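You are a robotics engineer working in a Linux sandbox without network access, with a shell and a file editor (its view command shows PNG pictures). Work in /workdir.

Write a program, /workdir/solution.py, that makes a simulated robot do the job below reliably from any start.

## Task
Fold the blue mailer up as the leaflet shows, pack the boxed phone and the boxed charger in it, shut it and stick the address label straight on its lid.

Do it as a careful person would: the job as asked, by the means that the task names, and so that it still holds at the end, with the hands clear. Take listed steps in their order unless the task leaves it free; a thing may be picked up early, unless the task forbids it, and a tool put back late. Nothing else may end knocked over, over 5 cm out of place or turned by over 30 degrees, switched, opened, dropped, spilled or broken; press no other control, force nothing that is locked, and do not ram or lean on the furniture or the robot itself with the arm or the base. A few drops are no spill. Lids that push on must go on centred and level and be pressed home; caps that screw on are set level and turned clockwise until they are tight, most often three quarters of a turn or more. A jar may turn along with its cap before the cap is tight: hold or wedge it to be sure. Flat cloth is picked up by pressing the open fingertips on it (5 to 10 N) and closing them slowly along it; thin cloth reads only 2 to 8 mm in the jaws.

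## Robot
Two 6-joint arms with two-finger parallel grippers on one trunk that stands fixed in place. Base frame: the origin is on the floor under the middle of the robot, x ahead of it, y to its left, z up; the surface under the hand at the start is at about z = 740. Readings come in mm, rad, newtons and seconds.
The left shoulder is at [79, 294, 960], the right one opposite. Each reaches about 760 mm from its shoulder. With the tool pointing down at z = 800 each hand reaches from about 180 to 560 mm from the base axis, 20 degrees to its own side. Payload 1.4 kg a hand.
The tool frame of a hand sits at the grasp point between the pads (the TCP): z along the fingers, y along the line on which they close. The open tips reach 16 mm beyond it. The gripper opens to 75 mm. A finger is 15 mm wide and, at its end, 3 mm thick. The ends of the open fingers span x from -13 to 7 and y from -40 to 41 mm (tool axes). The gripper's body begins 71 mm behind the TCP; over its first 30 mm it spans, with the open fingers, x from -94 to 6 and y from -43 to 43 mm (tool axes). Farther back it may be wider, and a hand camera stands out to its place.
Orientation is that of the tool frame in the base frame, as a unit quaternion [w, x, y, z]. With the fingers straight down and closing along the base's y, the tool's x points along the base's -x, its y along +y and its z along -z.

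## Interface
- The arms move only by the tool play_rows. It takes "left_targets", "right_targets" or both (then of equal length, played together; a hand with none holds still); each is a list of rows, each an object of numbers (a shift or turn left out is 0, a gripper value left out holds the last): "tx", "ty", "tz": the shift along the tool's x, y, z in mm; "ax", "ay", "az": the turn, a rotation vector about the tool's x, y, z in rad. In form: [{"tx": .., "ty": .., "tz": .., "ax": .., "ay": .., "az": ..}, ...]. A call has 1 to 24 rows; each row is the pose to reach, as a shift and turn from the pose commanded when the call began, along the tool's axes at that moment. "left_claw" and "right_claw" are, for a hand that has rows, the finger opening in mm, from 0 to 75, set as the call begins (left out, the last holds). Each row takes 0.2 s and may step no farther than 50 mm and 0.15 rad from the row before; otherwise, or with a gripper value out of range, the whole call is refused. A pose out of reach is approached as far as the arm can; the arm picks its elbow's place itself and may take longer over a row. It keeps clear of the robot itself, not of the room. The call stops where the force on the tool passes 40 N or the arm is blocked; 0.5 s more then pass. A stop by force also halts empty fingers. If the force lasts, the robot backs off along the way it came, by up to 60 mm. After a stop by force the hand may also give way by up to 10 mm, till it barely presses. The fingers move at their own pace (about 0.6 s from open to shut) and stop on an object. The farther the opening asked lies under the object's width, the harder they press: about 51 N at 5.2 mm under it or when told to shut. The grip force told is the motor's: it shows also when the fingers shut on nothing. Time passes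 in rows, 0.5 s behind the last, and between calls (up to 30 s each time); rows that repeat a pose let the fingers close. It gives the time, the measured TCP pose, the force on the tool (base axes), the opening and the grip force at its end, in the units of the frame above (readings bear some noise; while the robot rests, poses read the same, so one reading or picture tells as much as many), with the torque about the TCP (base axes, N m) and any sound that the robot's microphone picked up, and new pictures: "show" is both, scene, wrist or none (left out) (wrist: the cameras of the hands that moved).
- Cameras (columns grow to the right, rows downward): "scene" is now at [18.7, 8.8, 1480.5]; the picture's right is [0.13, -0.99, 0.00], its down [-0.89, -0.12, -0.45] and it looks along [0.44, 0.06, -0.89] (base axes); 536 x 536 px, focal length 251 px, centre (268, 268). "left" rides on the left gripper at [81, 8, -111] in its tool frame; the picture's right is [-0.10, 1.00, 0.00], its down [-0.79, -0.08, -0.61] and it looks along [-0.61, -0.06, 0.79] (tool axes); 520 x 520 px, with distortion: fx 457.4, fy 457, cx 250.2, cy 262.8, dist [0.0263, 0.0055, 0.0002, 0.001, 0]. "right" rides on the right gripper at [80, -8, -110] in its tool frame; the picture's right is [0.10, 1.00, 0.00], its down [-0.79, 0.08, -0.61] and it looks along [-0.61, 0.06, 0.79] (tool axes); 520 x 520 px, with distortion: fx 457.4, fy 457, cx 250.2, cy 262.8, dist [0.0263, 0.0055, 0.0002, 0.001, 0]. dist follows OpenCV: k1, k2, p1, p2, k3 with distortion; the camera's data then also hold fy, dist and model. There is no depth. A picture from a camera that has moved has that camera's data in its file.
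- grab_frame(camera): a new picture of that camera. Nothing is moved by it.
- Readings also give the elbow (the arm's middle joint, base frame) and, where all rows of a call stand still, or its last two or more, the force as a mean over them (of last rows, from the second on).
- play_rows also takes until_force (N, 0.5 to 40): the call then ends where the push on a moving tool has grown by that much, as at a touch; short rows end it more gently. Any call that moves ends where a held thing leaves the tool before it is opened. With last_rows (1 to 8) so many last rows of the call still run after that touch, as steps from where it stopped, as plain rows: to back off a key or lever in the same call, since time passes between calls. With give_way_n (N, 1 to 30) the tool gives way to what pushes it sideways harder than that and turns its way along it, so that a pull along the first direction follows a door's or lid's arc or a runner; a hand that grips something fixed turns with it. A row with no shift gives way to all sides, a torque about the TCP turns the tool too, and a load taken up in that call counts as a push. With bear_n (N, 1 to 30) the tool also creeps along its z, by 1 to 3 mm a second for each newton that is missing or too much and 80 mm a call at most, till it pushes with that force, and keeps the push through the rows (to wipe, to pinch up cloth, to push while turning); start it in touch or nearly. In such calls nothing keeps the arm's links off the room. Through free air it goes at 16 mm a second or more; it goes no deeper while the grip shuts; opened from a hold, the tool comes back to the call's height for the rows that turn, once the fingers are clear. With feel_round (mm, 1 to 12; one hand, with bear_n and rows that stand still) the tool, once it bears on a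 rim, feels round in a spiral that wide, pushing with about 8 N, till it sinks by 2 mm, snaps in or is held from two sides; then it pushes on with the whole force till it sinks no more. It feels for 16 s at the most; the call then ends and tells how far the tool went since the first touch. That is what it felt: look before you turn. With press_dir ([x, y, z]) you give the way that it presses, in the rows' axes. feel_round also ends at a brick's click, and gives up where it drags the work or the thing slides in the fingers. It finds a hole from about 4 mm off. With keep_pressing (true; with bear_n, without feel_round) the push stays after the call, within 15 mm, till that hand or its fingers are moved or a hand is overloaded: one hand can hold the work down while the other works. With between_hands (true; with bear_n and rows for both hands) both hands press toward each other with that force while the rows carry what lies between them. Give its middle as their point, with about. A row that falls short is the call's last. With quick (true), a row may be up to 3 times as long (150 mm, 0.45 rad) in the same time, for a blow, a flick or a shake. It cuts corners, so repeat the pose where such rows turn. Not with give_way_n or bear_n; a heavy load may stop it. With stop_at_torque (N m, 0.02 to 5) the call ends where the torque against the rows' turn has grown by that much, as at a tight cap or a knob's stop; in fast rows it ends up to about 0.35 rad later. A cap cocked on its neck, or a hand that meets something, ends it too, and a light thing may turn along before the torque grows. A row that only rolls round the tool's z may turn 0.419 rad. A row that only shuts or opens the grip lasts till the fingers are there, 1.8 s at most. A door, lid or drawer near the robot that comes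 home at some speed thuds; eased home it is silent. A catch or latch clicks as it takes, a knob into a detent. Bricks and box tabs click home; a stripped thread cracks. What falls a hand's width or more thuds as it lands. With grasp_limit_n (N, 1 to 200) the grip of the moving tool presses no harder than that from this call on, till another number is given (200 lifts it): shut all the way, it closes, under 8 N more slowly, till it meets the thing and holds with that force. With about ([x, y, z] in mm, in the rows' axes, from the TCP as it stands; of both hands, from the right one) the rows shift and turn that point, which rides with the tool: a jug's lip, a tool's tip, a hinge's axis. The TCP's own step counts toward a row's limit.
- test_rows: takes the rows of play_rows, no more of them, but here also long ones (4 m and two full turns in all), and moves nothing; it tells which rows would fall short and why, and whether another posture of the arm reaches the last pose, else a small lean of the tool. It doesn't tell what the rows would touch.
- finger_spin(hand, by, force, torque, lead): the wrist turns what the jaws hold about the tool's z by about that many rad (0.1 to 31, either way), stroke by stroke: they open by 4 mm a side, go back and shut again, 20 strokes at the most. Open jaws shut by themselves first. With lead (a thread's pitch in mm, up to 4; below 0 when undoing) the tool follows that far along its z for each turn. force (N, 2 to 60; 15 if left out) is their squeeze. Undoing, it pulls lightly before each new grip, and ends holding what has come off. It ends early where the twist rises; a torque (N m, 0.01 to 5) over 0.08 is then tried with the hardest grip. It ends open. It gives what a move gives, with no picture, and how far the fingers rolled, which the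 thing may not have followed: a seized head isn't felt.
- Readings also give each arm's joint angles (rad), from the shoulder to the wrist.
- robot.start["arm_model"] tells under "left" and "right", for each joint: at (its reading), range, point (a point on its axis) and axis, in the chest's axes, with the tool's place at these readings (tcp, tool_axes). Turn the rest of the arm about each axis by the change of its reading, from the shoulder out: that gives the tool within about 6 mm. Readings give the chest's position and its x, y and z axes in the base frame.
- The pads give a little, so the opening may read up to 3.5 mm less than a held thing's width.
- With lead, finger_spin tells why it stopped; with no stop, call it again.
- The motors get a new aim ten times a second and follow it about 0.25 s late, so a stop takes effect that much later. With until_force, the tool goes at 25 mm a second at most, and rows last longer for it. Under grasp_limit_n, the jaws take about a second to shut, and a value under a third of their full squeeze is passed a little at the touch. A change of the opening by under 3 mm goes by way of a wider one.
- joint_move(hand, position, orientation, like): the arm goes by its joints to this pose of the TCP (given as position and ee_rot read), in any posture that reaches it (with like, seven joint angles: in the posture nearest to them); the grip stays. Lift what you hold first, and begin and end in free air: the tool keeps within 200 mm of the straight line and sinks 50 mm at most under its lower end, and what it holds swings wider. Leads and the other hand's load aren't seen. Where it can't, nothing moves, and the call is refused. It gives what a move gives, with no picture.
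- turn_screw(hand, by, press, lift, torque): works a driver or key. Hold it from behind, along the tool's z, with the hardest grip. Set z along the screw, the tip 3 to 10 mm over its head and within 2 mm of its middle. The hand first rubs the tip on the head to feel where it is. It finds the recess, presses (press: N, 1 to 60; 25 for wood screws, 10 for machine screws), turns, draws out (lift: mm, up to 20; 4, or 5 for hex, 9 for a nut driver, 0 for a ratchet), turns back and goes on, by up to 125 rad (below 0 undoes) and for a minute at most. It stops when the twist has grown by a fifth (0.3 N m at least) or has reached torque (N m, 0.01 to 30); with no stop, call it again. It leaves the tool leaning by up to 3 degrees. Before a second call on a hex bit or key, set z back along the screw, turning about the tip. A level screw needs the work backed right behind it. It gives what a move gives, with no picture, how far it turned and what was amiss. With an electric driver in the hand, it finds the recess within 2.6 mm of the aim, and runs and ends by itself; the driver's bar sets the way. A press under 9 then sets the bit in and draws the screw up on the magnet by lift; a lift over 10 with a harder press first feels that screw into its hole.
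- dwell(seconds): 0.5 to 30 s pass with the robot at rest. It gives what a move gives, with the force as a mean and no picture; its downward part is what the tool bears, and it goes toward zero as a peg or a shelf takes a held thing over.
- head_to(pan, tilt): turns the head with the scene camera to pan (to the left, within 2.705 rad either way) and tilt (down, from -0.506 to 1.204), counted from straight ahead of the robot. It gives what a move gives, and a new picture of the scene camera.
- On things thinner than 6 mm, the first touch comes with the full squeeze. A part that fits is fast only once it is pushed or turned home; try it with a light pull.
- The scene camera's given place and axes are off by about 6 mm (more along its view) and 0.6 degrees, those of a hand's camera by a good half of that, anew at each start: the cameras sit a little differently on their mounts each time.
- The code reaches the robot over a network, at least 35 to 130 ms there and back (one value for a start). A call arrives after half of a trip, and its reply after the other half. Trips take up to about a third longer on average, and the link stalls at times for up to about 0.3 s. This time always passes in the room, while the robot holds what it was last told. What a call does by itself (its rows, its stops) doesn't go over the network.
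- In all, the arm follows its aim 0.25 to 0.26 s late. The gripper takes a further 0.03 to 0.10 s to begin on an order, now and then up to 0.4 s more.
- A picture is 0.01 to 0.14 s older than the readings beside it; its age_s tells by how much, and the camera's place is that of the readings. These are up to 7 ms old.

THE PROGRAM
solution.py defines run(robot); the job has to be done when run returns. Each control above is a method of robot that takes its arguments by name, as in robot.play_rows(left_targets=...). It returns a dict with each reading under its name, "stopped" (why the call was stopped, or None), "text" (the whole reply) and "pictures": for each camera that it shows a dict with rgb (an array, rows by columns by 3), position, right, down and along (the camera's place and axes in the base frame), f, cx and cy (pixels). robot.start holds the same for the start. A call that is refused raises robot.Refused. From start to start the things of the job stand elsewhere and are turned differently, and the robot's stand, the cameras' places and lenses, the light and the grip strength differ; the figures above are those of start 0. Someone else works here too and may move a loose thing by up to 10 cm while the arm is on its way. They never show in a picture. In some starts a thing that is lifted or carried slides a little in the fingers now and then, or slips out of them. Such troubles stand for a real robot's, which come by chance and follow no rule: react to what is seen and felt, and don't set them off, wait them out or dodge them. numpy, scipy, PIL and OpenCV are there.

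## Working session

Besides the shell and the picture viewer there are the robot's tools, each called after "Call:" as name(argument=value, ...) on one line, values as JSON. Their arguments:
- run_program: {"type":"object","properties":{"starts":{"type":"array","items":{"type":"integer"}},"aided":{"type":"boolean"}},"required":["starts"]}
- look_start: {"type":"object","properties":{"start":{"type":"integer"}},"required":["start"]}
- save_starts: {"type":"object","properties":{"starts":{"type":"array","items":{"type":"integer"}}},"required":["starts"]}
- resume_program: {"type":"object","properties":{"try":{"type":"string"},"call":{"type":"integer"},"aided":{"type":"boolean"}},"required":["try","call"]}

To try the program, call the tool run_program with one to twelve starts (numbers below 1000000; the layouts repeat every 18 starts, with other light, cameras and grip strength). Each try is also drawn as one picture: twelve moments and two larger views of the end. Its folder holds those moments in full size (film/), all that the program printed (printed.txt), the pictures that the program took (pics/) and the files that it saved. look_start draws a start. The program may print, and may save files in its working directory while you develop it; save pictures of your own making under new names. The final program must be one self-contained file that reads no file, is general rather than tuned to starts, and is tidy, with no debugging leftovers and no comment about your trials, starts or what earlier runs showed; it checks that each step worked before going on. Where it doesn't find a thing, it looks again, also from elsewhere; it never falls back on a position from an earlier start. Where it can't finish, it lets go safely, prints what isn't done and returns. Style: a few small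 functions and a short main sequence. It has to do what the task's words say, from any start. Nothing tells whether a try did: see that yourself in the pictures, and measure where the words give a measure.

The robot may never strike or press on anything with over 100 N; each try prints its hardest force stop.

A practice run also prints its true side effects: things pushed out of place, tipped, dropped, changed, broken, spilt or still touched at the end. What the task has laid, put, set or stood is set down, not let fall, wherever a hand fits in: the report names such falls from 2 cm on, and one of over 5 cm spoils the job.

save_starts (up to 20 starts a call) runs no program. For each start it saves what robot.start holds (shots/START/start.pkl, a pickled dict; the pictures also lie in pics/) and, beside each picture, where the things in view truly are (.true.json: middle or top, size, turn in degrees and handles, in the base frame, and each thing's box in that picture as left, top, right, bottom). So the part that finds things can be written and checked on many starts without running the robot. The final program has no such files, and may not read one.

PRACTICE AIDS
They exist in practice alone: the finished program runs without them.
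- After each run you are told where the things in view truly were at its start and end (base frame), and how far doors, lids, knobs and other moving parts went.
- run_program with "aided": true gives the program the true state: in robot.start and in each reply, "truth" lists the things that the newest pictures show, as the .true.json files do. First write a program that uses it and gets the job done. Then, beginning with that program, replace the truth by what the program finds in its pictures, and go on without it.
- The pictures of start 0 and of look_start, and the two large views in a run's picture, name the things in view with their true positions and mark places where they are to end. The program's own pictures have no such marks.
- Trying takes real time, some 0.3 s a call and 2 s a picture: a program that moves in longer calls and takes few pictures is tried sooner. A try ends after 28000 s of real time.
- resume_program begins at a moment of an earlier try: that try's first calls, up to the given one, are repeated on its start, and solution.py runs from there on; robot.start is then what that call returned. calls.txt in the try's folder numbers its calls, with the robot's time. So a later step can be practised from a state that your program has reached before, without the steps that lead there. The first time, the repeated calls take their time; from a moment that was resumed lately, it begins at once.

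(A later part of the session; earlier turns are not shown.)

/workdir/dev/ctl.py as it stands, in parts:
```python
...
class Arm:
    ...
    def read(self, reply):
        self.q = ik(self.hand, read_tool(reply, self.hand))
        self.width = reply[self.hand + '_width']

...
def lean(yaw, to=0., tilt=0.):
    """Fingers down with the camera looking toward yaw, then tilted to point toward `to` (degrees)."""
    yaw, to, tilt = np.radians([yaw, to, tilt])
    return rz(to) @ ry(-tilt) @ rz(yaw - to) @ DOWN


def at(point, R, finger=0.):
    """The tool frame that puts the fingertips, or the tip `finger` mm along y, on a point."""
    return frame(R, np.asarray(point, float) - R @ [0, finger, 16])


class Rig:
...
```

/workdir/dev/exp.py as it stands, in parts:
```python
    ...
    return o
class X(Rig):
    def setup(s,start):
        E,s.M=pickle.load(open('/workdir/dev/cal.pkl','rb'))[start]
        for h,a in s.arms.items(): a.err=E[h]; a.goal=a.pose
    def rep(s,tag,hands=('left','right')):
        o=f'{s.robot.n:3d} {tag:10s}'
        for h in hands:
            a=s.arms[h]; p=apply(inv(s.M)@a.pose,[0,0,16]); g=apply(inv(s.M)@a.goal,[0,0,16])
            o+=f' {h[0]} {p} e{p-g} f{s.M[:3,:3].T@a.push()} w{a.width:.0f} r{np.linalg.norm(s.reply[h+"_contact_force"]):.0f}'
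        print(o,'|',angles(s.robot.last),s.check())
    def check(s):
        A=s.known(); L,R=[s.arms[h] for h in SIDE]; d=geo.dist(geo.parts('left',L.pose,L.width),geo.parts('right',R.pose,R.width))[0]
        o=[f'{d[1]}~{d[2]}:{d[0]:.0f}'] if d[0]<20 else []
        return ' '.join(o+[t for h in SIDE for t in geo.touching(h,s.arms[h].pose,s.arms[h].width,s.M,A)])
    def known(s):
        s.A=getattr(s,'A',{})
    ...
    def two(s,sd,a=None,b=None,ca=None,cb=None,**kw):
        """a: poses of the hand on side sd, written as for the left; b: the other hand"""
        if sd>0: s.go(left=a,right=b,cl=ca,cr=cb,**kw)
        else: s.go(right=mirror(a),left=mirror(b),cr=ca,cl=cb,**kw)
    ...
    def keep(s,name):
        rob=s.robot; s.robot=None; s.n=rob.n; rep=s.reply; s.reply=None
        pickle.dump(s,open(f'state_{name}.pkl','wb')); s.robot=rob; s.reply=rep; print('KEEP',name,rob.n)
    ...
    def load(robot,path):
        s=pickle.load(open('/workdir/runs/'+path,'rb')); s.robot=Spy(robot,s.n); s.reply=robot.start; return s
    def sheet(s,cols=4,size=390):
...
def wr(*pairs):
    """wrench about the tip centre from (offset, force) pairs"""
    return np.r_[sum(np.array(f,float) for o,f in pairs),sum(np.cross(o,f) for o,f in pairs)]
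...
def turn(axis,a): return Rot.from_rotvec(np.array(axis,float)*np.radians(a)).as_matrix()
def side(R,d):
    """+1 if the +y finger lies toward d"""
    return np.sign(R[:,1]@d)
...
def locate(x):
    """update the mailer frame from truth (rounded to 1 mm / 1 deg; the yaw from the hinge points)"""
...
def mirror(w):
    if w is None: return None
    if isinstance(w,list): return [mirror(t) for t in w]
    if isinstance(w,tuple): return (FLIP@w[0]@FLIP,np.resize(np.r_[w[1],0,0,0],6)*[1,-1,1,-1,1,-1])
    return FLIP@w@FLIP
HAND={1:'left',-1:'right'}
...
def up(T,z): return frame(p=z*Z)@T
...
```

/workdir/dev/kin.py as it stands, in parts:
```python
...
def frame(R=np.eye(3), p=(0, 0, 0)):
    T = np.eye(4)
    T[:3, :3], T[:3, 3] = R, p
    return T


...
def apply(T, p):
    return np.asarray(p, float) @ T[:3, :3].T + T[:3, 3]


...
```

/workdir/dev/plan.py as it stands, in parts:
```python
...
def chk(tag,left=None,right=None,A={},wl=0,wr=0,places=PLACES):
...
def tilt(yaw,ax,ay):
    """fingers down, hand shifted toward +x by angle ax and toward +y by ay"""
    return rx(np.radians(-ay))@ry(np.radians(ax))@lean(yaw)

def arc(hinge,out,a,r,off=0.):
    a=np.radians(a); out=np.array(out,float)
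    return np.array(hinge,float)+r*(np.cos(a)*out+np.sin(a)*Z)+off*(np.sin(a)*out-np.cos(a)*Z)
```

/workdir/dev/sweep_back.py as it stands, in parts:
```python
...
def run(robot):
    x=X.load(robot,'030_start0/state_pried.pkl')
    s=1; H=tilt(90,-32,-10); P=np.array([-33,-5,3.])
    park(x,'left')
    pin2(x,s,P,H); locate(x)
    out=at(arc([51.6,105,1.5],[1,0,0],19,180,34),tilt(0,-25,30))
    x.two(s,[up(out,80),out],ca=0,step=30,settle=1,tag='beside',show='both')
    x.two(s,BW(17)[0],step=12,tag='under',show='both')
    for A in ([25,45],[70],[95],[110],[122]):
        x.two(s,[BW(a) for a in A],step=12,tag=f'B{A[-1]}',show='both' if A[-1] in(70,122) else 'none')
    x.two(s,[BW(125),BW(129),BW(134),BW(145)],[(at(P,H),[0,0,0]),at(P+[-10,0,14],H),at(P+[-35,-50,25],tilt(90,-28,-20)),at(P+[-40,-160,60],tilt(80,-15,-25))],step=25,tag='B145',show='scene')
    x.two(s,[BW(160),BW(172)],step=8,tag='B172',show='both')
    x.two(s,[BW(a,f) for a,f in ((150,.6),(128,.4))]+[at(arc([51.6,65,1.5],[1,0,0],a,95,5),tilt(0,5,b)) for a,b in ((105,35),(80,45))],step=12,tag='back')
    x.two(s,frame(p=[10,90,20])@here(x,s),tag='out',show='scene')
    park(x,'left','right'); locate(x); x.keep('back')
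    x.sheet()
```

View /workdir/v/s1.png

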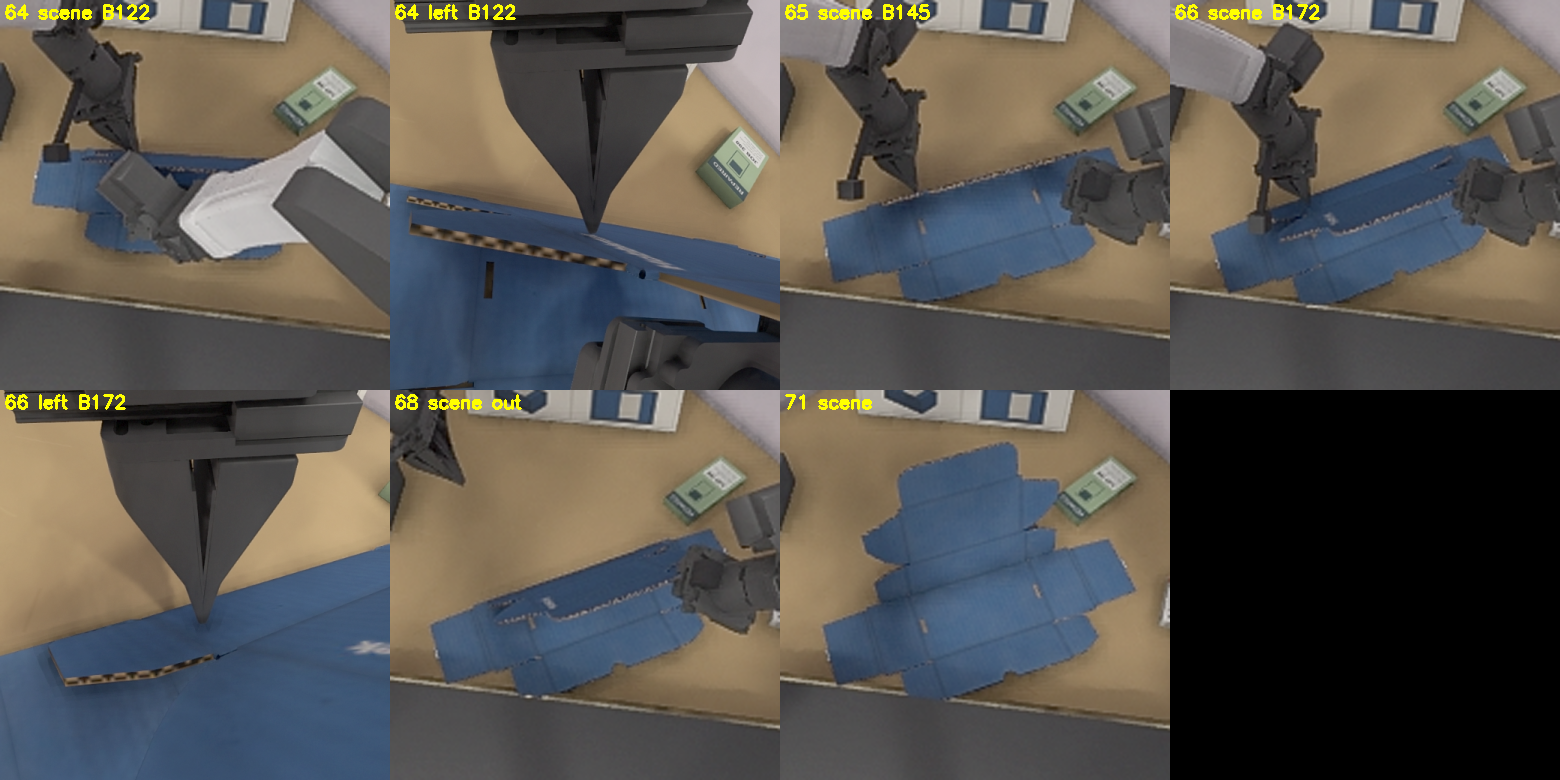

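View /workdir/start0/pics/000_scene.png

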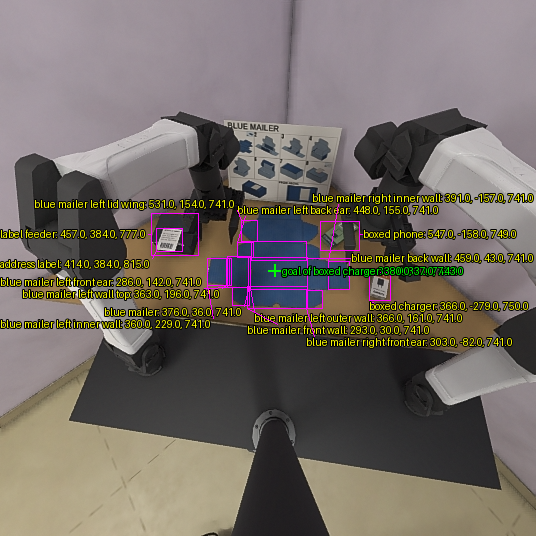

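```bash
cd /workdir; cat runs/033_start0/log.txt; ls runs/033_start0 runs/033_start0/film; cat dev/last.sh; cat dev/opt.py dev/tmpl.py dev/vis0.py dev/errm.py dev/mkcal.py
```

```text
    located 13 [373.9  36. ] 4.3 M[374, 36, 742] 5 t0 
 18 close      l [ 98.3 100.8   1.3] e[15.1 -4.2 -0. ] f[ -0.3  -0.2 -19.4] w42 r18 | M[372, 36, 742] 5 t0  
 19 crack      l [ 96.1 100.5   6.9] e[-1.6 -0.4 -1.2] f[  1.4   0.  -13.1] w41 r14 | M[372, 36, 742] 5 t0  
    located 22 [369.9  34. ] 5.5 M[370, 34, 742] 5 t0 
 27 close      l [ 88.7 101.5  -0. ] e[ 5.4 -3.5 -1.3] f[  0.1   0.  -18. ] w51 r18 | M[371, 34, 742] 4 t0  
 28 crack      l [ 85.8 102.2   7. ] e[-2.1  0.4 -2.2] f[  1.1  -0.  -11.8] w41 r12 | M[371, 34, 742] 5 t0  
    located 31 [368.9  32. ] 5.5 M[369, 32, 741] 5 t0 
 36 close      l [ 90.3 101.5   0.2] e[ 7.1 -3.5 -1. ] f[  0.1   0.  -18.7] w51 r18 | M[371, 33, 742] 4 t0  
 37 crack      l [ 87.7 102.    6.8] e[-1.9  0.2 -2.3] f[  0.5   0.  -11.2] w40 r12 | M[372, 33, 742] 4 t0  
    located 40 [369.9  31.1] 5.0 M[370, 31, 742] 5 t0 
 45 close      l [ 89.  101.9  -0.3] e[ 5.8 -3.1 -1.5] f[  0.1  -0.  -18.5] w56 r18 | M[373, 33, 742] 4 t0  
 46 crack      l [ 87.  101.6   8. ] e[-1.3 -0.3 -1.7] f[  1.    0.  -10.2] w56 r14 | M[373, 33, 741] 4 t0 B=15 lbe=-1 
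 47 pried      l [ 72.2 101.7  23.7] e[-3.7  0.  -2.1] f[ -3.3   0.3 -13.6] w56 r19 | M[373, 33, 741] 4 t0 B=56 lbe=-4 l.fing~base:2 l.fing~outer+:2
 49 off        l [ 95.8 102.2  84.5] e[ 1.1  0.5 -1.2] f[-0.2 -0.  -0.4] w75 r6 | M[378, 32, 759] 5 t19 B=19 lbe=1 lo=1 
    located 50 [378.2  32. ] 4.9 M[378, 32, 759] 5 t19 F=14 B=19 lbe=1 lo=1
KEEP pried 50
 55 pin        r [-36.   -4.9   2.3] e[-3.   0.1 -0.7] f[  0.2  -0.3 -17.4] w0 r15 | M[376, 32, 741] 5 t0 F=14 B=19 lbe=1 lo=1 
    located 56 [375.6  31.8] 5.2 M[376, 32, 741] 5 t0 F=14 B=19 lbe=1 lo=1
 58 beside     l [231.6 103.8  26.4] e[-1.3 -1.2 -1.6] f[-0.3  0.2  0.5] w0 r8 | M[375, 32, 741] 5 t0 F=14 B=19 lbe=1 
 59 under      l [230.7  61.5  28.1] e[ 1.9  4.5 -2.5] f[-0.8 -0.4  1.6] w0 r11 | M[376, 31, 741] 4 t0 F=14 B=18 lbe=1 l.fing~tuck:0
 60 B45        l [183.3  59.8 103.5] e[-8.3  2.8 -9.7] f[-0.2 -1.2  2.3] w0 r9 | M[376, 31, 742] 4 t0 F=14 B=44 Lid=5 lbe=1 l.fing~tuck:0
 61 B70        l [117.   62.3 156.9] e[-6.8  5.3 -7.8] f[-0.9 -2.3  0.7] w0 r9 | M[376, 30, 742] 3 t1 F=14 B=67 Lid=8 lbe=1 l.fing~tuck:0
 62 B95        l [ 31.5  55.6 174.2] e[-9.8 -1.4 -2. ] f[-1.1  1.   0.4] w0 r6 | M[376, 30, 741] 3 t0 F=14 B=96 Lid=8 lbe=1 
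 63 B110       l [-15.2  59.6 144.4] e[-21.9  -0.4   4.9] f[ 1.3 -0.8 -3.8] w0 r8 | M[376, 30, 741] 3 t0 F=14 B=114 Lid=8 
   ! 64 ['the right forearm leant on something, up to 13 N']
 64 B122       l [ 2.6 65.  89.6] e[ 3.9 -0.  -5.9] f[-2.2  0.8 -1.7] w0 r5 | M[376, 30, 741] 3 t0 F=14 B=125 Lid=-1 Tk=-5 lbe=1 r.body~lid:0
   ! 65 ['the right forearm leant on something, up to 9 N']
 65 B145       l [-33.   66.8  59. ] e[-9.2  1.8 -0.4] f[ 0.4 -0.1 -5. ] w0 r5 r [ -72.8 -167.3   62.5] e[ 0.2 -2.3 -0.5] f[-0.9 -0.7  2.5] w0 r4 | M[338, 5, 741] 23 t0 B=115 Lid=1 lbe=1 lw=1 l.fing~lid:0 l.fing~tuck:2 l.fing~wing+:0 l.body~lid:0 l.body~tuck:0 l.body~wing+:0
 66 B172       l [-36.   63.5  28. ] e[ 5.9 -1.5  9.3] f[ -1.2  -2.9 -12.7] w0 r14 | M[339, 8, 743] 28 t1 B=136 Lid=-10 lfe=1 lbe=-3 lo=2 ro=-1 lw=1 l.fing~lid:0 l.fing~wing+:0 l.body~lid:0 l.body~wing+:0
 67 back       l [72.5 67.1 91.7] e[-0.5  2.1 -2.5] f[-0.3  0.2  0.8] w0 r9 | M[337, 9, 742] 28 t0 F=14 B=125 Lid=2 Tk=-3 lbe=-1 rbe=-1 lw=1 
 68 out        l [ 82.9 157.1 115.3] e[-0.1  2.1  1.1] f[-0.2 -0.4 -0.2] w0 r5 | M[336, 9, 741] 28 t0 F=14 B=125 Lid=2 Tk=-3 lbe=-1 rbe=-1 
    located 71 [327.3   2.2] 25.0 M[327, 2, 741] 25 t0 lbe=-1 rbe=-1 lw=1
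KEEP back 71
runs/033_start0:
calls.txt
film
film.png
log.txt
pics
printed.txt
solution.py
state_back.pkl
state_pried.pkl

runs/033_start0/film:
00_21s.png
01_25s.png
02_40s.png
03_51s.png
04_60s.png
05_75s.png
06_87s.png
07_102s.png
08_109s.png
09_123s.png
10_137s.png
11_144s.png
#!/bin/bash
d=$(ls -d /workdir/runs/*/ | sort | tail -1); echo $d; cut -c1-${1:-220} $d/log.txt; tail -4 $d/printed.txt | cut -c1-200
"""fast clearance model + a small optimiser for hand orientations"""
import sys; sys.path.insert(0,'/workdir/dev')
from plan import *
from scipy.optimize import differential_evolution
from scipy.spatial import cKDTree
B=geo.box
def edges(V,step=9.):
    from scipy.spatial import ConvexHull
    return geo.skin(V,step)
CF=np.r_[edges(B((-12,6),(0,4.5),(8,))+B((-40,6),(0,10),(-25,))),edges(B((-40,6),(0,10),(-25,))+B((-70,6),(0,24),(-62,)),14),edges(B((-90,6),(0,24),(-71,-62)),20)]
CB=np.r_[edges(B((-94,6),(-43,43),(-71,-101)),25),edges(geo.cyl([-44,0,-100],[-44,0,-195],30),25)]; CR=edges(B((-70,-20),(-57,57),(-73,-88)),25)
CC={h:np.r_[edges(B((72,105),(8*s-14,8*s+14),(-138,-105)),25),[(x,0,-124) for x in range(0,80,15)]] for h,s in SIDE.items()}
def cloud(h,T,w):
    f=np.r_[CF+[0,w/2,0],(CF+[0,w/2,0])*[1,-1,1]]
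    return apply(T,f),apply(T,np.r_[CB,CR] if w<45 else CB),apply(T,CC[h])
def panels(P,A,skip=()):
    d=geo.boxdist(P,A); return min([(v.min(),n) for n,v in d.items() if n not in skip],key=lambda t:t[0])
def score(H,A,places,skip={},verbose=False):
    """H: hand -> (T,w) in the mailer frame. Slack (mm) of the tightest limit."""
    S={}; C={h:cloud(h,T,w) for h,(T,w) in H.items()}
    for h,(T,w) in H.items():
        f,b,c=C[h]; d,n=panels(f,A,skip.get(h,())+('base',)); S[f'{h[0]}.fing~{n}']=(d-2)*3
        d,n=panels(np.r_[b,c],A); S[f'{h[0]}.body~{n}']=(d-6)*1.5
        S[h[0]+'.table']=min(b[:,2].min(),c[:,2].min())-8
        m=pl=wl=1e3
        for p in places:
            M=frame(rz(np.radians([*p,0][2])),[*p[:2],740]); q=ik(h,M@T)
            if q is None: m=min(m,-.3-np.linalg.norm(apply(M@T,[-44,0,-166])[:2]-[60,300*SIDE[h]])/2000); continue
            m=min(m,(q-Q_MIN).min(),(Q_MAX-q).min(),q[2]-.4); J=chain(h,q)[0]
            pl=min(pl,plate(apply(M,b))-35,plate(apply(M,c))-10,plate(np.array([J[3],(2*J[3]+J[2])/3]))-65)
            wl=min(wl,530-(J[3:5,0]-p[0]+np.abs(J[3:5,1]-p[1])).max()-45)
        S[h[0]+'.ik']=(m-.1)*100; S[h[0]+'.plate']=pl; S[h[0]+'.wall']=wl
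    if len(H)==2:
        L,R=C['left'],C['right']
        S['bodies']=cKDTree(L[1]).query(R[1])[0].min()-40; S['hands']=cKDTree(np.vstack(L)).query(np.vstack(R))[0].min()-18
    if verbose: return ' '.join(f'{k}:{v:.0f}' for k,v in sorted(S.items(),key=lambda t:t[1])[:4])
    v=np.array(list(S.values())); return np.exp(-np.clip(v,-60,200)/8).sum()
def solve(cases,bounds,places,seed=0,iters=25,pop=8,extra=lambda x:0,x0=None):
    f=lambda x: np.log(sum(score(H,A,places,sk) for _,H,A,sk in cases(x)))+extra(x)
    r=differential_evolution(f,bounds,seed=seed,maxiter=iters,popsize=pop,polish=False,x0=x0,mutation=(.4,.9),recombination=.85)
    show(cases,r.x,places); return r.x
def show(cases,x,places):
    print(np.round(x))
    for tag,H,A,sk in cases(x): print('  ',tag,score(H,A,places,sk,True))
def arc(hinge,out,a,r,off=0.):
    a=np.radians(a); out=np.array(out,float)
    return np.array(hinge,float)+r*(np.cos(a)*out+np.sin(a)*Z)+off*(np.sin(a)*out-np.cos(a)*Z)
import sys; sys.path.insert(0,'/workdir/dev')
from raw import *; from vis0 import *
from scipy.optimize import least_squares
from scipy.ndimage import map_coordinates
HALF=[(-103.7,0),(-104.7,5),(-107,8.3),(-110.5,10.2),(-114.6,10.7),(-114.6,90),None,(-112.8,92),(-111.5,112),(-98,137),(-57,137),None,(-53,139),(-53,156.3),None,(-48.4,158),(-46,223.3),(-12,223.3),None,(12,223.3),(46,223.3),(48.4,158),None,(53,156.3),(53,139),None,(57,137),(98,137),(111.5,112),(112.5,98),None,(120.3,97),(127.3,110.5),(139.5,124),(158,136),(188.3,136),(206.3,85),None,(217,77.3),(251,77.3),(261,74.3),(268,67.3),(271,57),(271,0)]
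def samples(half=HALF,step=3.):
    P,N=[],[]
    for a,b in zip(half,half[1:]):
        if a is None or b is None: continue
        a,b=np.array(a,float),np.array(b,float); l=np.linalg.norm(b-a); n=max(1,int(l/step)); d=(b-a)/l
        for t in (np.arange(n)+.5)/n:
            for s in (1,-1):
                P.append([*(a+t*(b-a))*[1,s],3]); N.append([-d[1],d[0]*s,0])
    return np.array(P),np.array(N)
def creases():
    P,N=[],[]
    for x,w in ((-51.6,85),(51.6,85),(114.2,78),(215,74)):
        for y in np.arange(-w,w,6): P.append([x,y,3]);N.append([1,0,0])
    for y,a,b in ((93.2,-48,-14),(93.2,14,48),(90,-110,-58),(90,58,110),(82.5,120,205)):
        for x in np.arange(a,b,6):
            for s in (1,-1): P.append([x,y*s,3]);N.append([0,1,0])
    return np.array(P,float),np.array(N,float)
def maps(pic):
    im=cv2.GaussianBlur(pic['rgb'].astype(np.float32),(0,0),.7)
    return (im[...,2]-im[...,0])/(im.sum(-1)+30), im
def look(pic,T,P,N,reach,m):
    uv=project(pic,T,P); t=project(pic,T,P+np.cross(N,[0,0,1])*.5)-uv; o=project(pic,T,P+N*.5)-uv
    n=np.stack([-t[:,1],t[:,0]],1); n/=np.linalg.norm(n,axis=1)[:,None]+1e-9; n*=np.sign((n*o).sum(1))[:,None]
    s=np.arange(-reach-3,reach+3.01,.5); Q=uv[:,None]+n[:,None]*s[None,:,None]
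    return uv,n,s,map_coordinates(m,[Q[...,1],Q[...,0]],order=1,cval=np.nan)
def fit(pic,T,use_crease=True,reaches=(45,30,20,12,8,5,4,3,3),half=HALF):
    b,im=maps(pic); P,N=samples(half); C,CN=creases()
    for reach in reaches:
        uv,n,s,v=look(pic,T,P,N,reach,b); _,_,_,vb=look(pic,T,P,N,reach,im[...,2]-im[...,0]*.5)
        g=vb[:,:-2]-vb[:,2:]; 
        ok=np.zeros_like(g,bool); ok[:,5:-5]=(v[:,:-12]>.1)&(v[:,12:]<.03)
        ok&=(np.fmin.accumulate(v[:,::-1],1)[:,::-1][:,1:-1]<(-.08 if reach>6 else 0.0))
        g=np.where(ok,np.nan_to_num(g),0); k=(g*(1-.5*np.abs(s[1:-1])/(reach+3))).argmax(1); good=g.max(1)>4
        i=np.arange(len(k)); k=np.clip(k,2,g.shape[1]-3); w=g[i[:,None],k[:,None]+np.arange(-2,3)]; off=s[1:-1][k]+.5*(w@np.arange(-2,3))/(w.sum(1)+1e-9)
        PP,tg,nn,W=P[good],(uv+n*off[:,None])[good],n[good],np.ones(good.sum())
        ne=good.sum()
        if use_crease and reach<=8:
            uv,n,s,v=look(pic,T,C,CN,reach+4,cv2.GaussianBlur(im[...,2],(0,0),1.3)); _,_,_,vb=look(pic,T,C,CN,reach+4,b)
            g=(v[:,:-16]+v[:,16:])/2-v[:,8:-8]; gd=(np.nan_to_num(vb).min(1)>.12)&(np.nan_to_num(g).max(1)>3); off=s[8:-8][np.nan_to_num(g).argmax(1)]
            PP=np.r_[PP,C[gd]];tg=np.r_[tg,(uv+n*off[:,None])[gd]];nn=np.r_[nn,n[gd]];W=np.r_[W,np.ones(gd.sum())*use_crease]
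        if len(PP)<10: return T,None
        c=PP.mean(0); A=frame(p=c)
        mk=lambda x: A@twist(x*[1,1,1,.005,.005,.005])@inv(A)@T
        r=least_squares(lambda x: np.r_[W*((project(pic,mk(x),PP)-tg)*nn).sum(1),x*(.5 if reach>15 else .05)],np.zeros(6),loss='cauchy',f_scale=max(reach/4,.7))
        T=mk(r.x)
    res=r.fun[:len(PP)]
    return T,dict(n=ne,nc=len(PP)-ne,mad=np.median(np.abs(res[:ne])),res=res,P=PP,ne=ne)
if __name__=='__main__':
    acc=[];out={}
    for run,M in (('003_start0',frame(rz(np.radians(4.4)),[376,36,740])),('003_start3',frame(rz(np.radians(-6)),[367,50,740]))):
        L=pickle.load(open(f'/workdir/runs/{run}/log.pkl','rb'))
        for k,e in enumerate(L):
            if e['tag']!='cal': continue
            h,pic=list(e['r']['pictures'].items())[0]
            T0=inv(M)@cam_frame(pic); T,info=fit(pic,T0)
            out[run,k]=(T,info)
            if info and info['mad']<1 and info['n']>100:
                im=rectify(pic,T,s=3).astype(np.float32); bl=(im[...,2]-im[...,0])/(im.sum(-1)+30)
                bad=cv2.morphologyEx((np.abs(bl)<.06).astype(np.uint8),cv2.MORPH_OPEN,np.ones((15,15)))
                bad=cv2.dilate(bad,np.ones((21,21)))>0
                acc.append(np.where(bad[...,None],0,im).astype(np.uint8))
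    print(len(acc),np.round([v[1]['mad'] for v in out.values() if v[1]],1))
    S=sum(a.astype(np.float32) for a in acc); n=sum((a.sum(-1)>0).astype(np.float32) for a in acc)
    im=(S/np.maximum(n,1)[...,None]*1.4).clip(0,255).astype(np.uint8)[:,:,::-1].copy()
    cv2.imwrite('/workdir/v/mosaic.png',im)
    for p in HALF:
        if p:
            for s in (1,-1): cv2.circle(im,(round((240-p[1]*s)*3),round((285-p[0])*3)),2,(0,0,255),-1)
    cv2.imwrite('/workdir/v/a.png',im)
    pickle.dump(out,open('/workdir/dev/fits.pkl','wb'))
import cv2, numpy as np
from kin import *
def cam_frame(pic):
    R=np.array([pic['right'],pic['down'],pic['along']]).T
    return frame(Rot.from_matrix(R).as_matrix(),pic['position'])
def project(pic,T,P):
    c=apply(inv(T),P); z=np.maximum(c[...,2],1e-3); x,y=c[...,0]/z,c[...,1]/z
    k1,k2,p1,p2,k3=pic.get('dist',np.zeros(5))
    r2=np.minimum(x*x+y*y,4); g=1+r2*(k1+r2*(k2+r2*k3))
    u=x*g+2*p1*x*y+p2*(r2+2*x*x); v=y*g+p1*(r2+2*y*y)+2*p2*x*y
    return np.stack([pic['f']*u+pic['cx'],pic.get('fy',pic['f'])*v+pic['cy']],-1)
def rectify(pic,T,xr=(-130,285),yr=(-240,240),z=3,s=2.):
    X,Y=np.meshgrid(np.arange(xr[1],xr[0],-1/s),np.arange(yr[1],yr[0],-1/s),indexing='ij')
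    uv=project(pic,T,np.stack([X,Y,X*0+z],-1)).astype(np.float32)
    return cv2.remap(pic['rgb'],uv[...,0],uv[...,1],cv2.INTER_CUBIC)
import sys; sys.path.insert(0,'/workdir/dev')
from raw import *; from vis0 import *; from tmpl import samples
from scipy.optimize import least_squares
np.set_printoptions(precision=2,suppress=True,linewidth=200)
F=pickle.load(open('/workdir/dev/fits.pkl','rb'))
for run,M in (('003_start0',frame(rz(np.radians(4.4)),[376,36,740])),('003_start3',frame(rz(np.radians(-6)),[367,50,740]))):
    L=pickle.load(open(f'/workdir/runs/{run}/log.pkl','rb'))
    for h in SIDE:
        D=[]
        for k,e in enumerate(L):
            if e['tag']=='cal' and h in e['r']['pictures']:
                T,info=F[run,k]; pic=e['r']['pictures'][h]
                if not info or info['mad']>.7 or info['n']<120: continue
                q=ik(h,tool(e['r'],h)); qc=ik(h,e['cmd'][h]); q0=joints(L[k-1]['r'],h)
                D.append(dict(q=q,e=qc-q,s=np.sign(q-q0),X=inv(tool(e['r'],h))@cam_frame(pic),T=M@T,P=apply(M,info['P'][::5]),pic=pic,k=k))
        def grav(q):
            pts,ax,T=chain(h,q); ms=[(1.4,(pts[1]+pts[2])/2,2),(1.0,(pts[2]+pts[3])/2,3),(.5,(pts[3]+pts[4])/2,4),(.9,apply(T,[-35,0,-115]),6)]
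            return np.array([sum(ax[j]@np.cross(p-pts[j],[0,0,-m*9.81e-3]) for m,p,n in ms if j<n) for j in range(6)])
        for d in D: d['g']=grav(d['q'])
        def model(x,d):
            q=d['q']+x[:6]*.01+x[12:18]*.001*d['g']+x[18:24]*.001*d['s']+x[24:30]*.001*np.tanh(d['g']*5)+x[36:42]*.001*(d['q']-[.4,.4,1.5,1.2,1.57,0])
            return twist(x[30:36]*[1,1,1,.001,.001,.001])@fk(h,q)@twist(x[6:12]*[1,1,1,.001,.001,.001])@d['X']
        def res(x):
            return np.concatenate([(project(d['pic'],model(x,d),d['P'])-project(d['pic'],d['T'],d['P'])).ravel()*3/np.sqrt(len(d['P'])) for d in D])
        print(run,h,len(D))
        for name,idx in (('none',[]),('off',range(6)),('off+cam',range(12)),('+flex',range(18)),('+lash dir',range(24)),('+lash grav',[*range(18),*range(24,30)]),('+base',[*range(18),*range(24,36)]),('all',range(42))):
            idx=list(idx); x=np.zeros(42)
            def f(v):
                x[idx]=v; return np.r_[res(x),v*.1]
            if idx: r=least_squares(f,np.zeros(len(idx)),loss='soft_l1'); x[idx]=r.x
            tip=np.array([apply(d['T']@inv(d['X']),[0,0,0])-apply(model(x,d)@inv(d['X']),[0,0,0]) for d in D])
            ang=np.degrees([gap(d['T'],model(x,d))[1] for d in D])
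            print(f'  {name:10s} px {np.sqrt((res(x)**2).sum()/9/len(D)):.2f} tip',np.sqrt((tip**2).mean(0)),'ang %.2f'%np.median(ang), x[idx].round(1) if name in('+flex','all') else '')
import sys; sys.path.insert(0,'/workdir/dev')
from raw import *; from vis0 import *; from ctl import *
from scipy.optimize import least_squares
np.set_printoptions(precision=2,suppress=True,linewidth=200)
F=pickle.load(open('/workdir/dev/fits.pkl','rb')); out={}
for run,M in (('003_start0',frame(rz(np.radians(4.4)),[376,36,740])),('003_start3',frame(rz(np.radians(-6)),[367,50,740]))):
    L=pickle.load(open(f'/workdir/runs/{run}/log.pkl','rb')); D=[]
    for k,e in enumerate(L):
        if e['tag']=='cal':
            h,pic=list(e['r']['pictures'].items())[0]; T,info=F[run,k]
            if not info or info['mad']>.4 or info['n']<120: continue
            q=ik(h,tool(e['r'],h)); qc=ik(h,e['cmd'][h])
            D.append(dict(h=h,q=q,way=np.clip((qc-q)/DRAG,-1,1),X=inv(tool(e['r'],h))@cam_frame(pic),T=T,P=info['P'][::8],pic=pic))
    n=len(ARM_SPREAD)
    def parts(x): return {'left':x[:n]*ARM_SPREAD,'right':x[n:2*n]*ARM_SPREAD},M@twist([x[-3]*.5,x[-2]*.5,0,0,0,x[-1]*.004])
    def cam(E,d): return true_tool(d['h'],d['q'],d['way'],E[d['h']])@twist(E[d['h']][-6:])@d['X']
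    def res(x):
        E,MM=parts(x)
        return np.concatenate([(project(d['pic'],inv(MM)@cam(E,d),d['P'])-project(d['pic'],d['T'],d['P'])).ravel()*2/np.sqrt(len(d['P'])) for d in D]+[x])
    r=least_squares(res,np.zeros(2*n+3),loss='soft_l1'); E,MM=parts(r.x)
    tip=np.array([apply(MM@d['T']@inv(d['X']),[0,0,0])-apply(cam(E,d)@inv(d['X']),[0,0,0]) for d in D])
    print(run,np.sqrt((tip**2).mean(0)),r.x[:n],r.x[n:],sep='\n')
    out[run[4:]]=(E,MM)
pickle.dump(out,open('/workdir/dev/cal.pkl','wb'))
```

```bash
cd /workdir
cat > /tmp/a.py <<'E'
import sys; sys.path.insert(0,'/workdir/dev')
from plan import *
PL=[(376,36),(350,0),(400,0),(380,130),(400,240)]
H=at([30,-188,3],tilt(0,-12,0))
for B,r,y,off,o in ((50,178,57,20,(0,-12,45)),(70,178,50,12,(10,-5,42)),(90,175,30,5,(40,0,30)),(105,165,20,5,(60,8,22)),(120,130,20,5,(70,12,20)),(135,95,20,5,(70,10,15)),(150,65,20,4,(70,5,10)),(175,55,20,3,(70,0,10))):
    chk(f'B{B}',at(arc([51.6,y,1.5],[1,0,0],B,r,off),tilt(*o)),H,{'back':B,'front':14},0,60,PL)
E
python3 /tmp/a.py
```

```text
B50       lm 0.69 0.86 0.40 0.59 -1.00 rm 1.13 0.97 1.11 0.97 0.54 |  | l.fing~tuck:0
B70       lm 0.63 0.77 0.53 0.42 -0.13 rm 1.13 0.97 1.11 0.97 0.54 |  | l.fing~tuck:0 r.fing~wing-:0
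B90       lm 0.56 0.65 0.51 0.43 0.18 rm 1.13 0.97 1.11 0.97 0.54 |  | l.fing~tuck:0 r.fing~wing-:5
B105      lm 0.44 0.51 0.38 0.37 0.19 rm 1.13 0.97 1.11 0.97 0.54 |  | l.fing~tuck:2
B120      lm 0.51 0.38 0.44 0.48 0.32 rm 1.13 0.97 1.11 0.97 0.54 |  | r.fing~wing-:4
B135      lm 0.44 0.32 0.39 0.66 0.53 rm 1.13 0.97 1.11 0.97 0.54 |  | 
B150      lm 0.38 0.26 0.33 0.63 0.75 rm 1.13 0.97 1.11 0.97 0.54 |  | 
B175      lm 0.35 0.23 0.30 0.60 0.93 rm 1.13 0.97 1.11 0.97 0.54 |  | 
```

```bash
cd /workdir; cat > dev/st.py <<'E'
from exp import *
X_=np.array([1.,0,0]); Y_=np.array([0,1.,0]); O3=np.zeros(3)
class H:
    """one hand, seen in the left convention for side sd; other=True: the far hand"""
    def __init__(s,x,sd,other=False): s.x,s.sd,s.other=x,sd,other; s.name=HAND[-sd if other else sd]
    @property
    def arm(s): return s.x.arms[s.name]
    def conv(s,T): T=inv(s.x.M)@T; return T if s.sd>0 else mirror(T)
    @property
    def pose(s): return s.conv(s.arm.pose)
    @property
    def goal(s): return s.conv(s.arm.goal)
    @property
    def tip(s): return apply(s.pose,[0,0,16])
    def go(s,w,c=None,**kw):
        s.x.two(s.sd,**({'b':w,'cb':c} if s.other else {'a':w,'ca':c}),**kw)
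    def over(s,T,c=None,high=70,z=100):
        g=s.goal; s.go([up(g,max(0,z-g[2,3])),up(T,high)],c,step=35)
    def land(s,T,F,tol=1.5,tries=3,tag='land'):
        F=np.array(F,float); off=O3
        s.go(up(T,25),step=20); 
        for k in range(tries):
            A=frame(p=off)@T
            s.go(up(A,5),step=7,settle=1)
            s.go([(up(A,-1),F*0),(up(A,-1),F*.15),(up(A,-1),F*.15),(A,F*.4),(A,F)],step=3)
            e=(s.tip-apply(T,[0,0,16]))*[1,1,0]
            if np.linalg.norm(e)<tol or k==tries-1: break
            print('    land miss',e); off=off-e; s.go([A,up(A,12)],step=6)
        s.x.rep(tag,[s.name])
    def lift(s,*path,**kw): g=s.goal; s.go([g,up(g,12),*path],**kw)
    def park(s):
        g=s.goal; P=s.conv(at([330,s.x.M[1,3]+SIDE[s.name]*270,890],lean(0,0,10)))
        s.go([up(g,max(0,110-g[2,3])),P],step=40)
def pry3(h,edge,out,yaw,span=59,gape=75,top=32,N=19,O=7,L=8,sq=20,st=0):
    out=np.array(out,float); axis=np.cross(out,Z); p=np.array(edge,float)-(gape-4.5)*out+3*Z; go=h.go
    R=lambda a:turn(axis,a)@lean(yaw)@ry(np.radians(st)); sg=side(R(0),-out)
    def F(a,l,n=N):
        j=R(a)[:,1]*sg*(span/2+2)
        return wr((j,[0,0,-n-l]),(-j,turn(axis,a)@[0,0,l]))
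    def inner():
        w=h.arm.width; return np.r_[apply(h.pose,[0,sg*w/2,16])[:2],3],sg*w/2
    T=at(p,R(-3.5),sg*gape/2)
    h.over(T,gape); h.land(T,F(0,-O),tol=2)
    go((at(np.array(edge)-span*out+3*Z,R(-3.5),sg*span/2),F(0,-O)),span-16,grasp_limit_n=sq,hold=7,tag='close')
    p,f=inner()
    go([(at(p,R(1),f),F(0,1,N-2)),(at(p,R(14),f),F(14,L,N-4))],step=4,tag='crack')
    p,f=inner()
    if h.arm.width<span-10:
        go(at(p,R(14),f),gape,hold=1); go([at(p+5*Z,R(24),sg*35),at(p+70*Z,R(0),sg*37)]); return False
    go((at(p,R(top),f),F(top,L*.8,N-6)),step=6,tag='pried')
    go(at(p,R(top),f),75)
    go([at(p+12*Z+6*out,R(top),sg*37),at(p+70*Z,R(min(top,20)),sg*37)],tag='off',grasp_limit_n=200)
    return True
def table(keys,a,*rows): return [np.interp(a,keys,r) for r in rows]
def BW(a,f=1.,stage=2):
    r,y,off,yaw,ax,ay,g,along=table([19,45,70,90,105,120,135,150,175],a,[178,178,178,175,165,130,95,65,55],[57,57,50,35,25,20,20,20,20],[24,20,12,5,5,5,5,4,3],
        [0,0,10,40,60,70,70,70,70],[-18,-12,-5,0,8,12,10,5,0],[45,45,42,30,22,20,15,10,10],[.1,.7,1,1,1,1,1,1,1],[0,0,0,.5,1,1.5,1.5,1,0])
    return (at(arc([51.6,y,1.5],X_,a,r,off),tilt(yaw,ax,ay)),f*arc(O3,X_,a,-along,-400/r*g))
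def back_sweep(x,sd):
    w,h=H(x,sd),H(x,sd,True)
    T=at([-20,0,3],tilt(90,-30,-12)); h.over(T,0); h.land(T,[0,0,-18],tol=5); locate(x)
    out=at(arc([51.6,105,1.5],X_,19,180,34),tilt(0,-25,30))
    w.over(out,0); w.go(out,settle=1); w.go(BW(17)[0],step=12,tag='under')
    w.go([BW(a) for a in (25,45,70)],step=12,tag='B70')
    w.go([BW(a) for a in (90,)],step=12,tag='B90',show='scene')
    w.go([BW(70,.4),BW(45,0),BW(35,0)],step=15,tag='rest')
    T=at([25,-191,3],tilt(0,0,0)); h.lift(frame(p=[-20,-20,50])@h.goal,frame(p=[-90,0,80])@T,up(T,70),step=30); h.go(up(T,60),56); locate(x); h.land(T,[0,0,-22],tol=3)
    for A in ([45,70,90],[105,120],[135,150],[165,176]): w.go([BW(a) for a in A],step=12,tag=f'B{A[-1]}',show='scene')
    w.go([BW(150,.3),BW(135,0),BW(120,0),BW(105,0),BW(90,0),BW(70,0)],step=20,tag='back')
    w.go(frame(p=[0,110,40])@w.goal,tag='out'); w.park()
    h.lift(up(h.goal,70)); h.park(); locate(x)
E
cat > solution.py <<'E'
import sys; sys.path.insert(0,'/workdir/dev')
from st import *
def run(robot):
    x=X.load(robot,'027_start0/state_front.pkl'); w=H(x,1)
    x.go(left=at([78,108,90],lean(-90)),cl=75); locate(x)
    for k in range(4):
        ok=pry3(w,[111.8,105,0],[1,0,0],-90,span=57,gape=72,top=55,st=3); locate(x)
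        if ok: break
    w.park(); x.keep('pried')
    back_sweep(x,1); x.keep('back')
    x.sheet()
E
```

```text
(no output)
```

Call:
resume_program(try="027_start0", call=11, aided=true)

```text
start 0: the program ran to its end; ended at 204 s after 101 calls; force stops 1, the hardest at 40 N; side effects: none; picture: runs/034_start0/film.png
truly, at the start (base frame, mm): blue mailer middle [376.0, 36.0, 741.0], turned -86.0 degrees; boxed phone middle [547.0, -158.0, 749.0], turned 46.0 degrees; blue mailer inside top [380.0, 37.0, 743.0], turned -86.0 degrees; boxed charger middle [366.0, -279.0, 750.0], turned 77.0 degrees; address label middle [414.0, 384.0, 815.0], turned -90.0 degrees; blue mailer left wall top middle [363.0, 196.0, 741.0], turned to -0.0 degrees (shut 90.0, open 0.0); blue mailer left outer wall middle [366.0, 161.0, 741.0], turned to -0.0 degrees (shut 90.0, open 0.0); blue mailer left inner wall middle [360.0, 229.0, 741.0], turned to -0.0 degrees (shut 90.0, open 0.0); blue mailer left front ear middle [286.0, 142.0, 741.0], turned to -0.0 degrees (shut 90.0, open 0.0); blue mailer left back ear middle [448.0, 155.0, 741.0], turned to 0.0 degrees (shut 90.0, open 0.0); blue mailer front wall middle [293.0, 30.0, 741.0], turned to 0.0 degrees (shut 90.0, open 0.0); blue mailer right front ear middle [303.0, -82.0, 741.0], turned to -0.0 degrees (shut 90.0, open 0.0); blue mailer back wall middle [459.0, 43.0, 741.0], turned to -0.0 degrees (shut 90.0, open 0.0); blue mailer left lid wing middle [531.0, 154.0, 741.0], turned to 0.0 degrees (shut 90.0, open 0.0); label feeder middle [457.0, 384.0, 777.0], turned -90.0 degrees; blue mailer right inner wall middle [391.0, -157.0, 741.0], turned to -0.0 degrees (shut 90.0, open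 0.0)
truly, at the end (base frame, mm): blue mailer middle [363.0, 20.0, 742.0], turned -85.0 degrees; boxed phone middle [547.0, -158.0, 749.0], turned 46.0 degrees; blue mailer inside top [367.0, 21.0, 743.0], turned -85.0 degrees; boxed charger middle [366.0, -279.0, 750.0], turned 77.0 degrees; address label middle [414.0, 384.0, 815.0], turned -90.0 degrees; blue mailer left inner wall middle [345.0, 213.0, 742.0], turned to 0.0 degrees (shut 90.0, open 0.0); blue mailer right inner wall middle [380.0, -173.0, 742.0], turned to 0.1 degrees (shut 90.0, open 0.0); blue mailer left wall top middle [348.0, 179.0, 742.0], turned to 0.0 degrees (shut 90.0, open 0.0); blue mailer right wall top middle [377.0, -139.0, 742.0], turned to -0.0 degrees (shut 90.0, open 0.0); label feeder middle [457.0, 384.0, 777.0], turned -90.0 degrees; blue mailer right front ear middle [292.0, -99.0, 749.0], turned to 0.0 degrees (shut 90.0, open 0.0); blue mailer left outer wall middle [352.0, 145.0, 742.0], turned to 0.0 degrees (shut 90.0, open 0.0); blue mailer right outer wall middle [374.0, -104.0, 742.0], turned to -0.0 degrees (shut 90.0, open 0.0); blue mailer left front ear middle [272.0, 125.0, 749.0], turned to 0.1 degrees (shut 90.0, open 0.0); blue mailer left back ear middle [434.0, 140.0, 742.0], turned to 0.1 degrees (shut 90.0, open 0.0); blue mailer right back ear middle [454.0, -85.0, 742.0], turned to 0.1 degrees (shut 90.0, open 0.0)
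truly, parts that move: blue mailer left wall top turns from 90 (shut) to 0 (open) degrees: -0 at the start, -0 to 0.1 on the way, 0 at the end; blue mailer left outer wall turns from 90 (shut) to 0 (open) degrees: -0 at the start, -0 to 0.2 on the way, 0 at the end; blue mailer left inner wall turns from 90 (shut) to 0 (open) degrees: -0 at the start, -0 to 0.1 on the way, 0 at the end; blue mailer left front ear turns from 90 (shut) to 0 (open) degrees: -0 at the start, -0 to 0.1 on the way, 0.1 at the end; blue mailer left back ear turns from 90 (shut) to 0 (open) degrees: 0 at the start, 0 to 0.2 on the way, 0.1 at the end; blue mailer front wall turns from 90 (shut) to 0 (open) degrees: 0 at the start, 0 to 14.1 on the way, 14.1 at the end; blue mailer right front ear turns from 90 (shut) to 0 (open) degrees: -0 at the start, -0 to 0.1 on the way, 0 at the end; blue mailer back wall turns from 90 (shut) to 0 (open) degrees: -0 at the start, -0.1 to 0.5 on the way, 0 at the end
```

```bash
cd /workdir; dev/last.sh
```

```text
/workdir/runs/034_start0/
    located 13 [373.9  36. ] 4.3 M[374, 36, 742] 5 t0 
    land miss [-2.  -2.1 -0. ]
    land miss [ 2.5 -2.  -0. ]
 26 land       l [ 78.2 109.4  -0.2] e[-1.6  0.3 -1. ] f[  0.6  -0.2 -17.2] w72 r17 | M[374, 36, 742] 4 t0  
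 27 close      l [ 88.3 107.5  -0.1] e[ 5.1  2.5 -1.4] f[  0.   -0.6 -18.9] w49 r19 | M[375, 36, 742] 4 t0  
 28 crack      l [ 84.6 107.9   6.9] e[-3.   0.6 -2. ] f[  1.1  -0.  -11.6] w41 r14 | M[375, 37, 742] 4 t0 Lid=1 
    located 31 [372.9  35. ] 4.3 M[373, 35, 742] 4 t0 
    land miss [ 2.8 -2.9 -0. ]
 40 land       l [ 80.1 106.4  -0.5] e[ 2.7 -1.6 -1.3] f[  0.3  -0.1 -16.8] w72 r15 | M[373, 35, 741] 4 t0  
 41 close      l [ 89.  104.6   0.1] e[ 5.7 -0.4 -1.2] f[  0.   -0.3 -18.3] w50 r20 | M[375, 35, 742] 3 t0  
   ! 42 ['stopped in row 8 (left hand): the force on the tool passed its limit at 40 N (the readings are from after the stop); the commanded pose is now the measured one']
 42 crack      l [ 89.7 107.1  10. ] e[0. 0. 0.] f[ 0.2  0.3 -1.3] w47 r1 | M[375, 36, 742] 3 t0 lw=1 
    located 45 [372.9  33.9] 3.7 M[373, 34, 742] 4 t0 lw=1
    land miss [-4.6 -2.4  0. ]
    land miss [ 4.6  0.3 -0. ]
 58 land       l [ 77.7 104.9  -0.4] e[-2.6 -2.2 -1.2] f[  0.6   0.2 -17.5] w72 r17 | M[373, 34, 742] 3 t0  
 59 close      l [ 87.9 104.2  -0.5] e[ 4.7 -0.8 -1.7] f[  0.3  -0.1 -18.3] w49 r20 | M[373, 34, 742] 3 t0  
 60 crack      l [ 85.4 103.2   7.2] e[-1.9 -1.  -1.7] f[  1.3   0.1 -11.7] w43 r14 | M[373, 34, 742] 3 t0 Lid=1 
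    located 63 [370.9  31.9] 3.7 M[371, 32, 742] 4 t0 
    land miss [-5.4 -2.8  0. ]
    land miss [ 6.5 -2.5  0. ]
 76 land       l [ 78.6 106.3  -0.6] e[-0.5 -4.  -1.4] f[  0.7   0.4 -18.1] w72 r18 | M[371, 32, 742] 4 t0  
 77 close      l [ 88.1 105.1  -0.5] e[ 4.8  0.1 -1.7] f[  0.1  -0.3 -18.1] w50 r19 | M[372, 32, 742] 3 t0  
 78 crack      l [ 84.8 104.7   7.4] e[-2.5 -0.2 -1.6] f[  0.2   0.1 -10.1] w44 r13 | M[372, 32, 742] 2 t0 lw=1 
    located 81 [370.9  30.8] 3.0 M[371, 31, 742] 3 t0 lw=1
KEEP pried 82
 87 land       r [-20.6  -0.6   2.4] e[-0.6 -0.6 -0.6] f[ -0.6  -0.1 -16.2] w0 r15 | M[372, 31, 741] 3 t0 F=14 
    located 88 [372.  31.] 3.1 M[372, 31, 741] 3 t0 F=14
 92 under      l [228.4  56.8  28.8] e[-0.4 -0.2 -1.8] f[-0.8  0.3 -0.6] w0 r3 | M[372, 31, 741] 3 t0 F=14 lw=1 
 93 B70        l [112.6  47.3 164. ] e[-11.1  -2.7  -0.7] f[-0.3 -0.7 -2. ] w0 r9 | M[372, 31, 741] 3 t0 F=14 lw=1 
 94 B90        l [ 40.3  35.2 171.4] e[-16.3   0.2  -5.1] f[-0.1 -0.3 -2.2] w0 r2 | M[372, 31, 741] 3 t0 F=14 
 95 rest       l [208.5  55.5  82.9] e[-1.3 -1.5 -3. ] f[ 0.7  0.  -0.8] w0 r12 | M[372, 31, 741] 3 t0 F=14 lw=1 
    located 98 [362.9  19.9] 5.0 M[363, 20, 742] 5 t0 lw=1
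102 land       r [  23.7 -192.2    2.1] e[-1.3 -1.2 -0.9] f[ -0.    0.1 -20.7] w56 r19 | M[363, 20, 742] 5 t0 lw=1 
103 B90        l [ 39.3  36.5 171.8] e[-17.3   1.5  -4.7] f[ 0.  -0.8 -2.5] w0 r10 | M[363, 20, 742] 5 t0 F=14 
104 B120       l [-26.6  26.5 105.1] e[-17.5   6.5 -11.5] f[ 0.   0.7 -1.2] w0 r3 | M[363, 20, 742] 5 t0 F=14 
105 B150       l [-30.7  36.4  18.5] e[-28.   16.4 -18.9] f[ 0.3  0.4 -2.2] w0 r2 | M[363, 20, 742] 5 t0 F=14 
106 B176       l [-30.   38.8   4.5] e[-27.   18.8  -3.9] f[  1.6  -4.5 -15.3] w0 r16 | M[363, 20, 741] 5 t0 F=14 
107 back       l [124.6  51.8 161.8] e[ 0.8  1.8 -2.8] f[ 0.1 -0.5 -1. ] w0 r10 | M[363, 20, 742] 5 t0 F=14 
108 out        l [125.6 161.6 201.5] e[ 1.8  1.6 -3.2] f[-0.1 -0.2 -0.3] w0 r7 | M[363, 20, 742] 5 t0 F=14 
    located 112 [362.7  20. ] 5.0 M[363, 20, 742] 5 t0 
KEEP back 112
```

```bash
cd /workdir; python3 - <<'E'
s=open('dev/exp.py').read()
s=s.replace("class X(Rig):\n","""class X(Rig):
    def play(s,aims,**o):
        q0={h:a.q for h,a in s.arms.items()}; a0={h:ik(h,a.aim) for h,a in s.arms.items()}
        Rig.play(s,aims,**o)
        with open('servo.pkl','ab') as f:
            for h in aims:
                a=s.arms[h]; pickle.dump(dict(h=h,n=s.robot.n,q0=q0[h],path=[a0[h]]+[ik(h,T) for T in aims[h]],q=a.q,way=a.way,wrench=a.wrench,goal=a.goal_q,F=s.reply[h+'_contact_force'],tq=s.reply[h+'_ft_torque']),f)
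""")
open('dev/exp.py','w').write(s)
s=open('dev/st.py').read()
s=s.replace("off=off-e; ","")
s=s.replace("""    T=at([-20,0,3],tilt(90,-30,-12)); h.over(T,0); h.land(T,[0,0,-18],tol=5); locate(x)
    out=at(arc([51.6,105,1.5],X_,19,180,34),tilt(0,-25,30))
    w.over(out,0); w.go(out,settle=1); w.go(BW(17)[0],step=12,tag='under')
""","""    R=tilt(90,-30,-12); T=at([-96,0,3],R); h.over(T,0); h.go([up(T,22),T,(T,[0,0,-7])],step=5,tag='rock',show='scene')
    out=at(arc([51.6,105,1.5],X_,19,180,40),tilt(0,-25,30))
    w.over(out,0); w.go(out,settle=1); w.go([BW(14)[0],BW(19)[0]],step=12,tag='under',show='both')
    h.go([T,up(T,25),at([-20,0,35],R),at([-20,0,10],R)],step=8,tag='move'); T=at([-20,0,3],R); h.go([T,(T,[0,0,-18])],step=3,tag='pin'); locate(x)
""")
open('dev/st.py','w').write(s)
E
cat > solution.py <<'E'
import sys; sys.path.insert(0,'/workdir/dev')
from st import *
def run(robot):
    x=X.load(robot,'027_start0/state_front.pkl'); w=H(x,1)
    w.park(); locate(x)
    back_sweep(x,1); x.keep('back')
    x.sheet()
E
```

```text
(no output)
```

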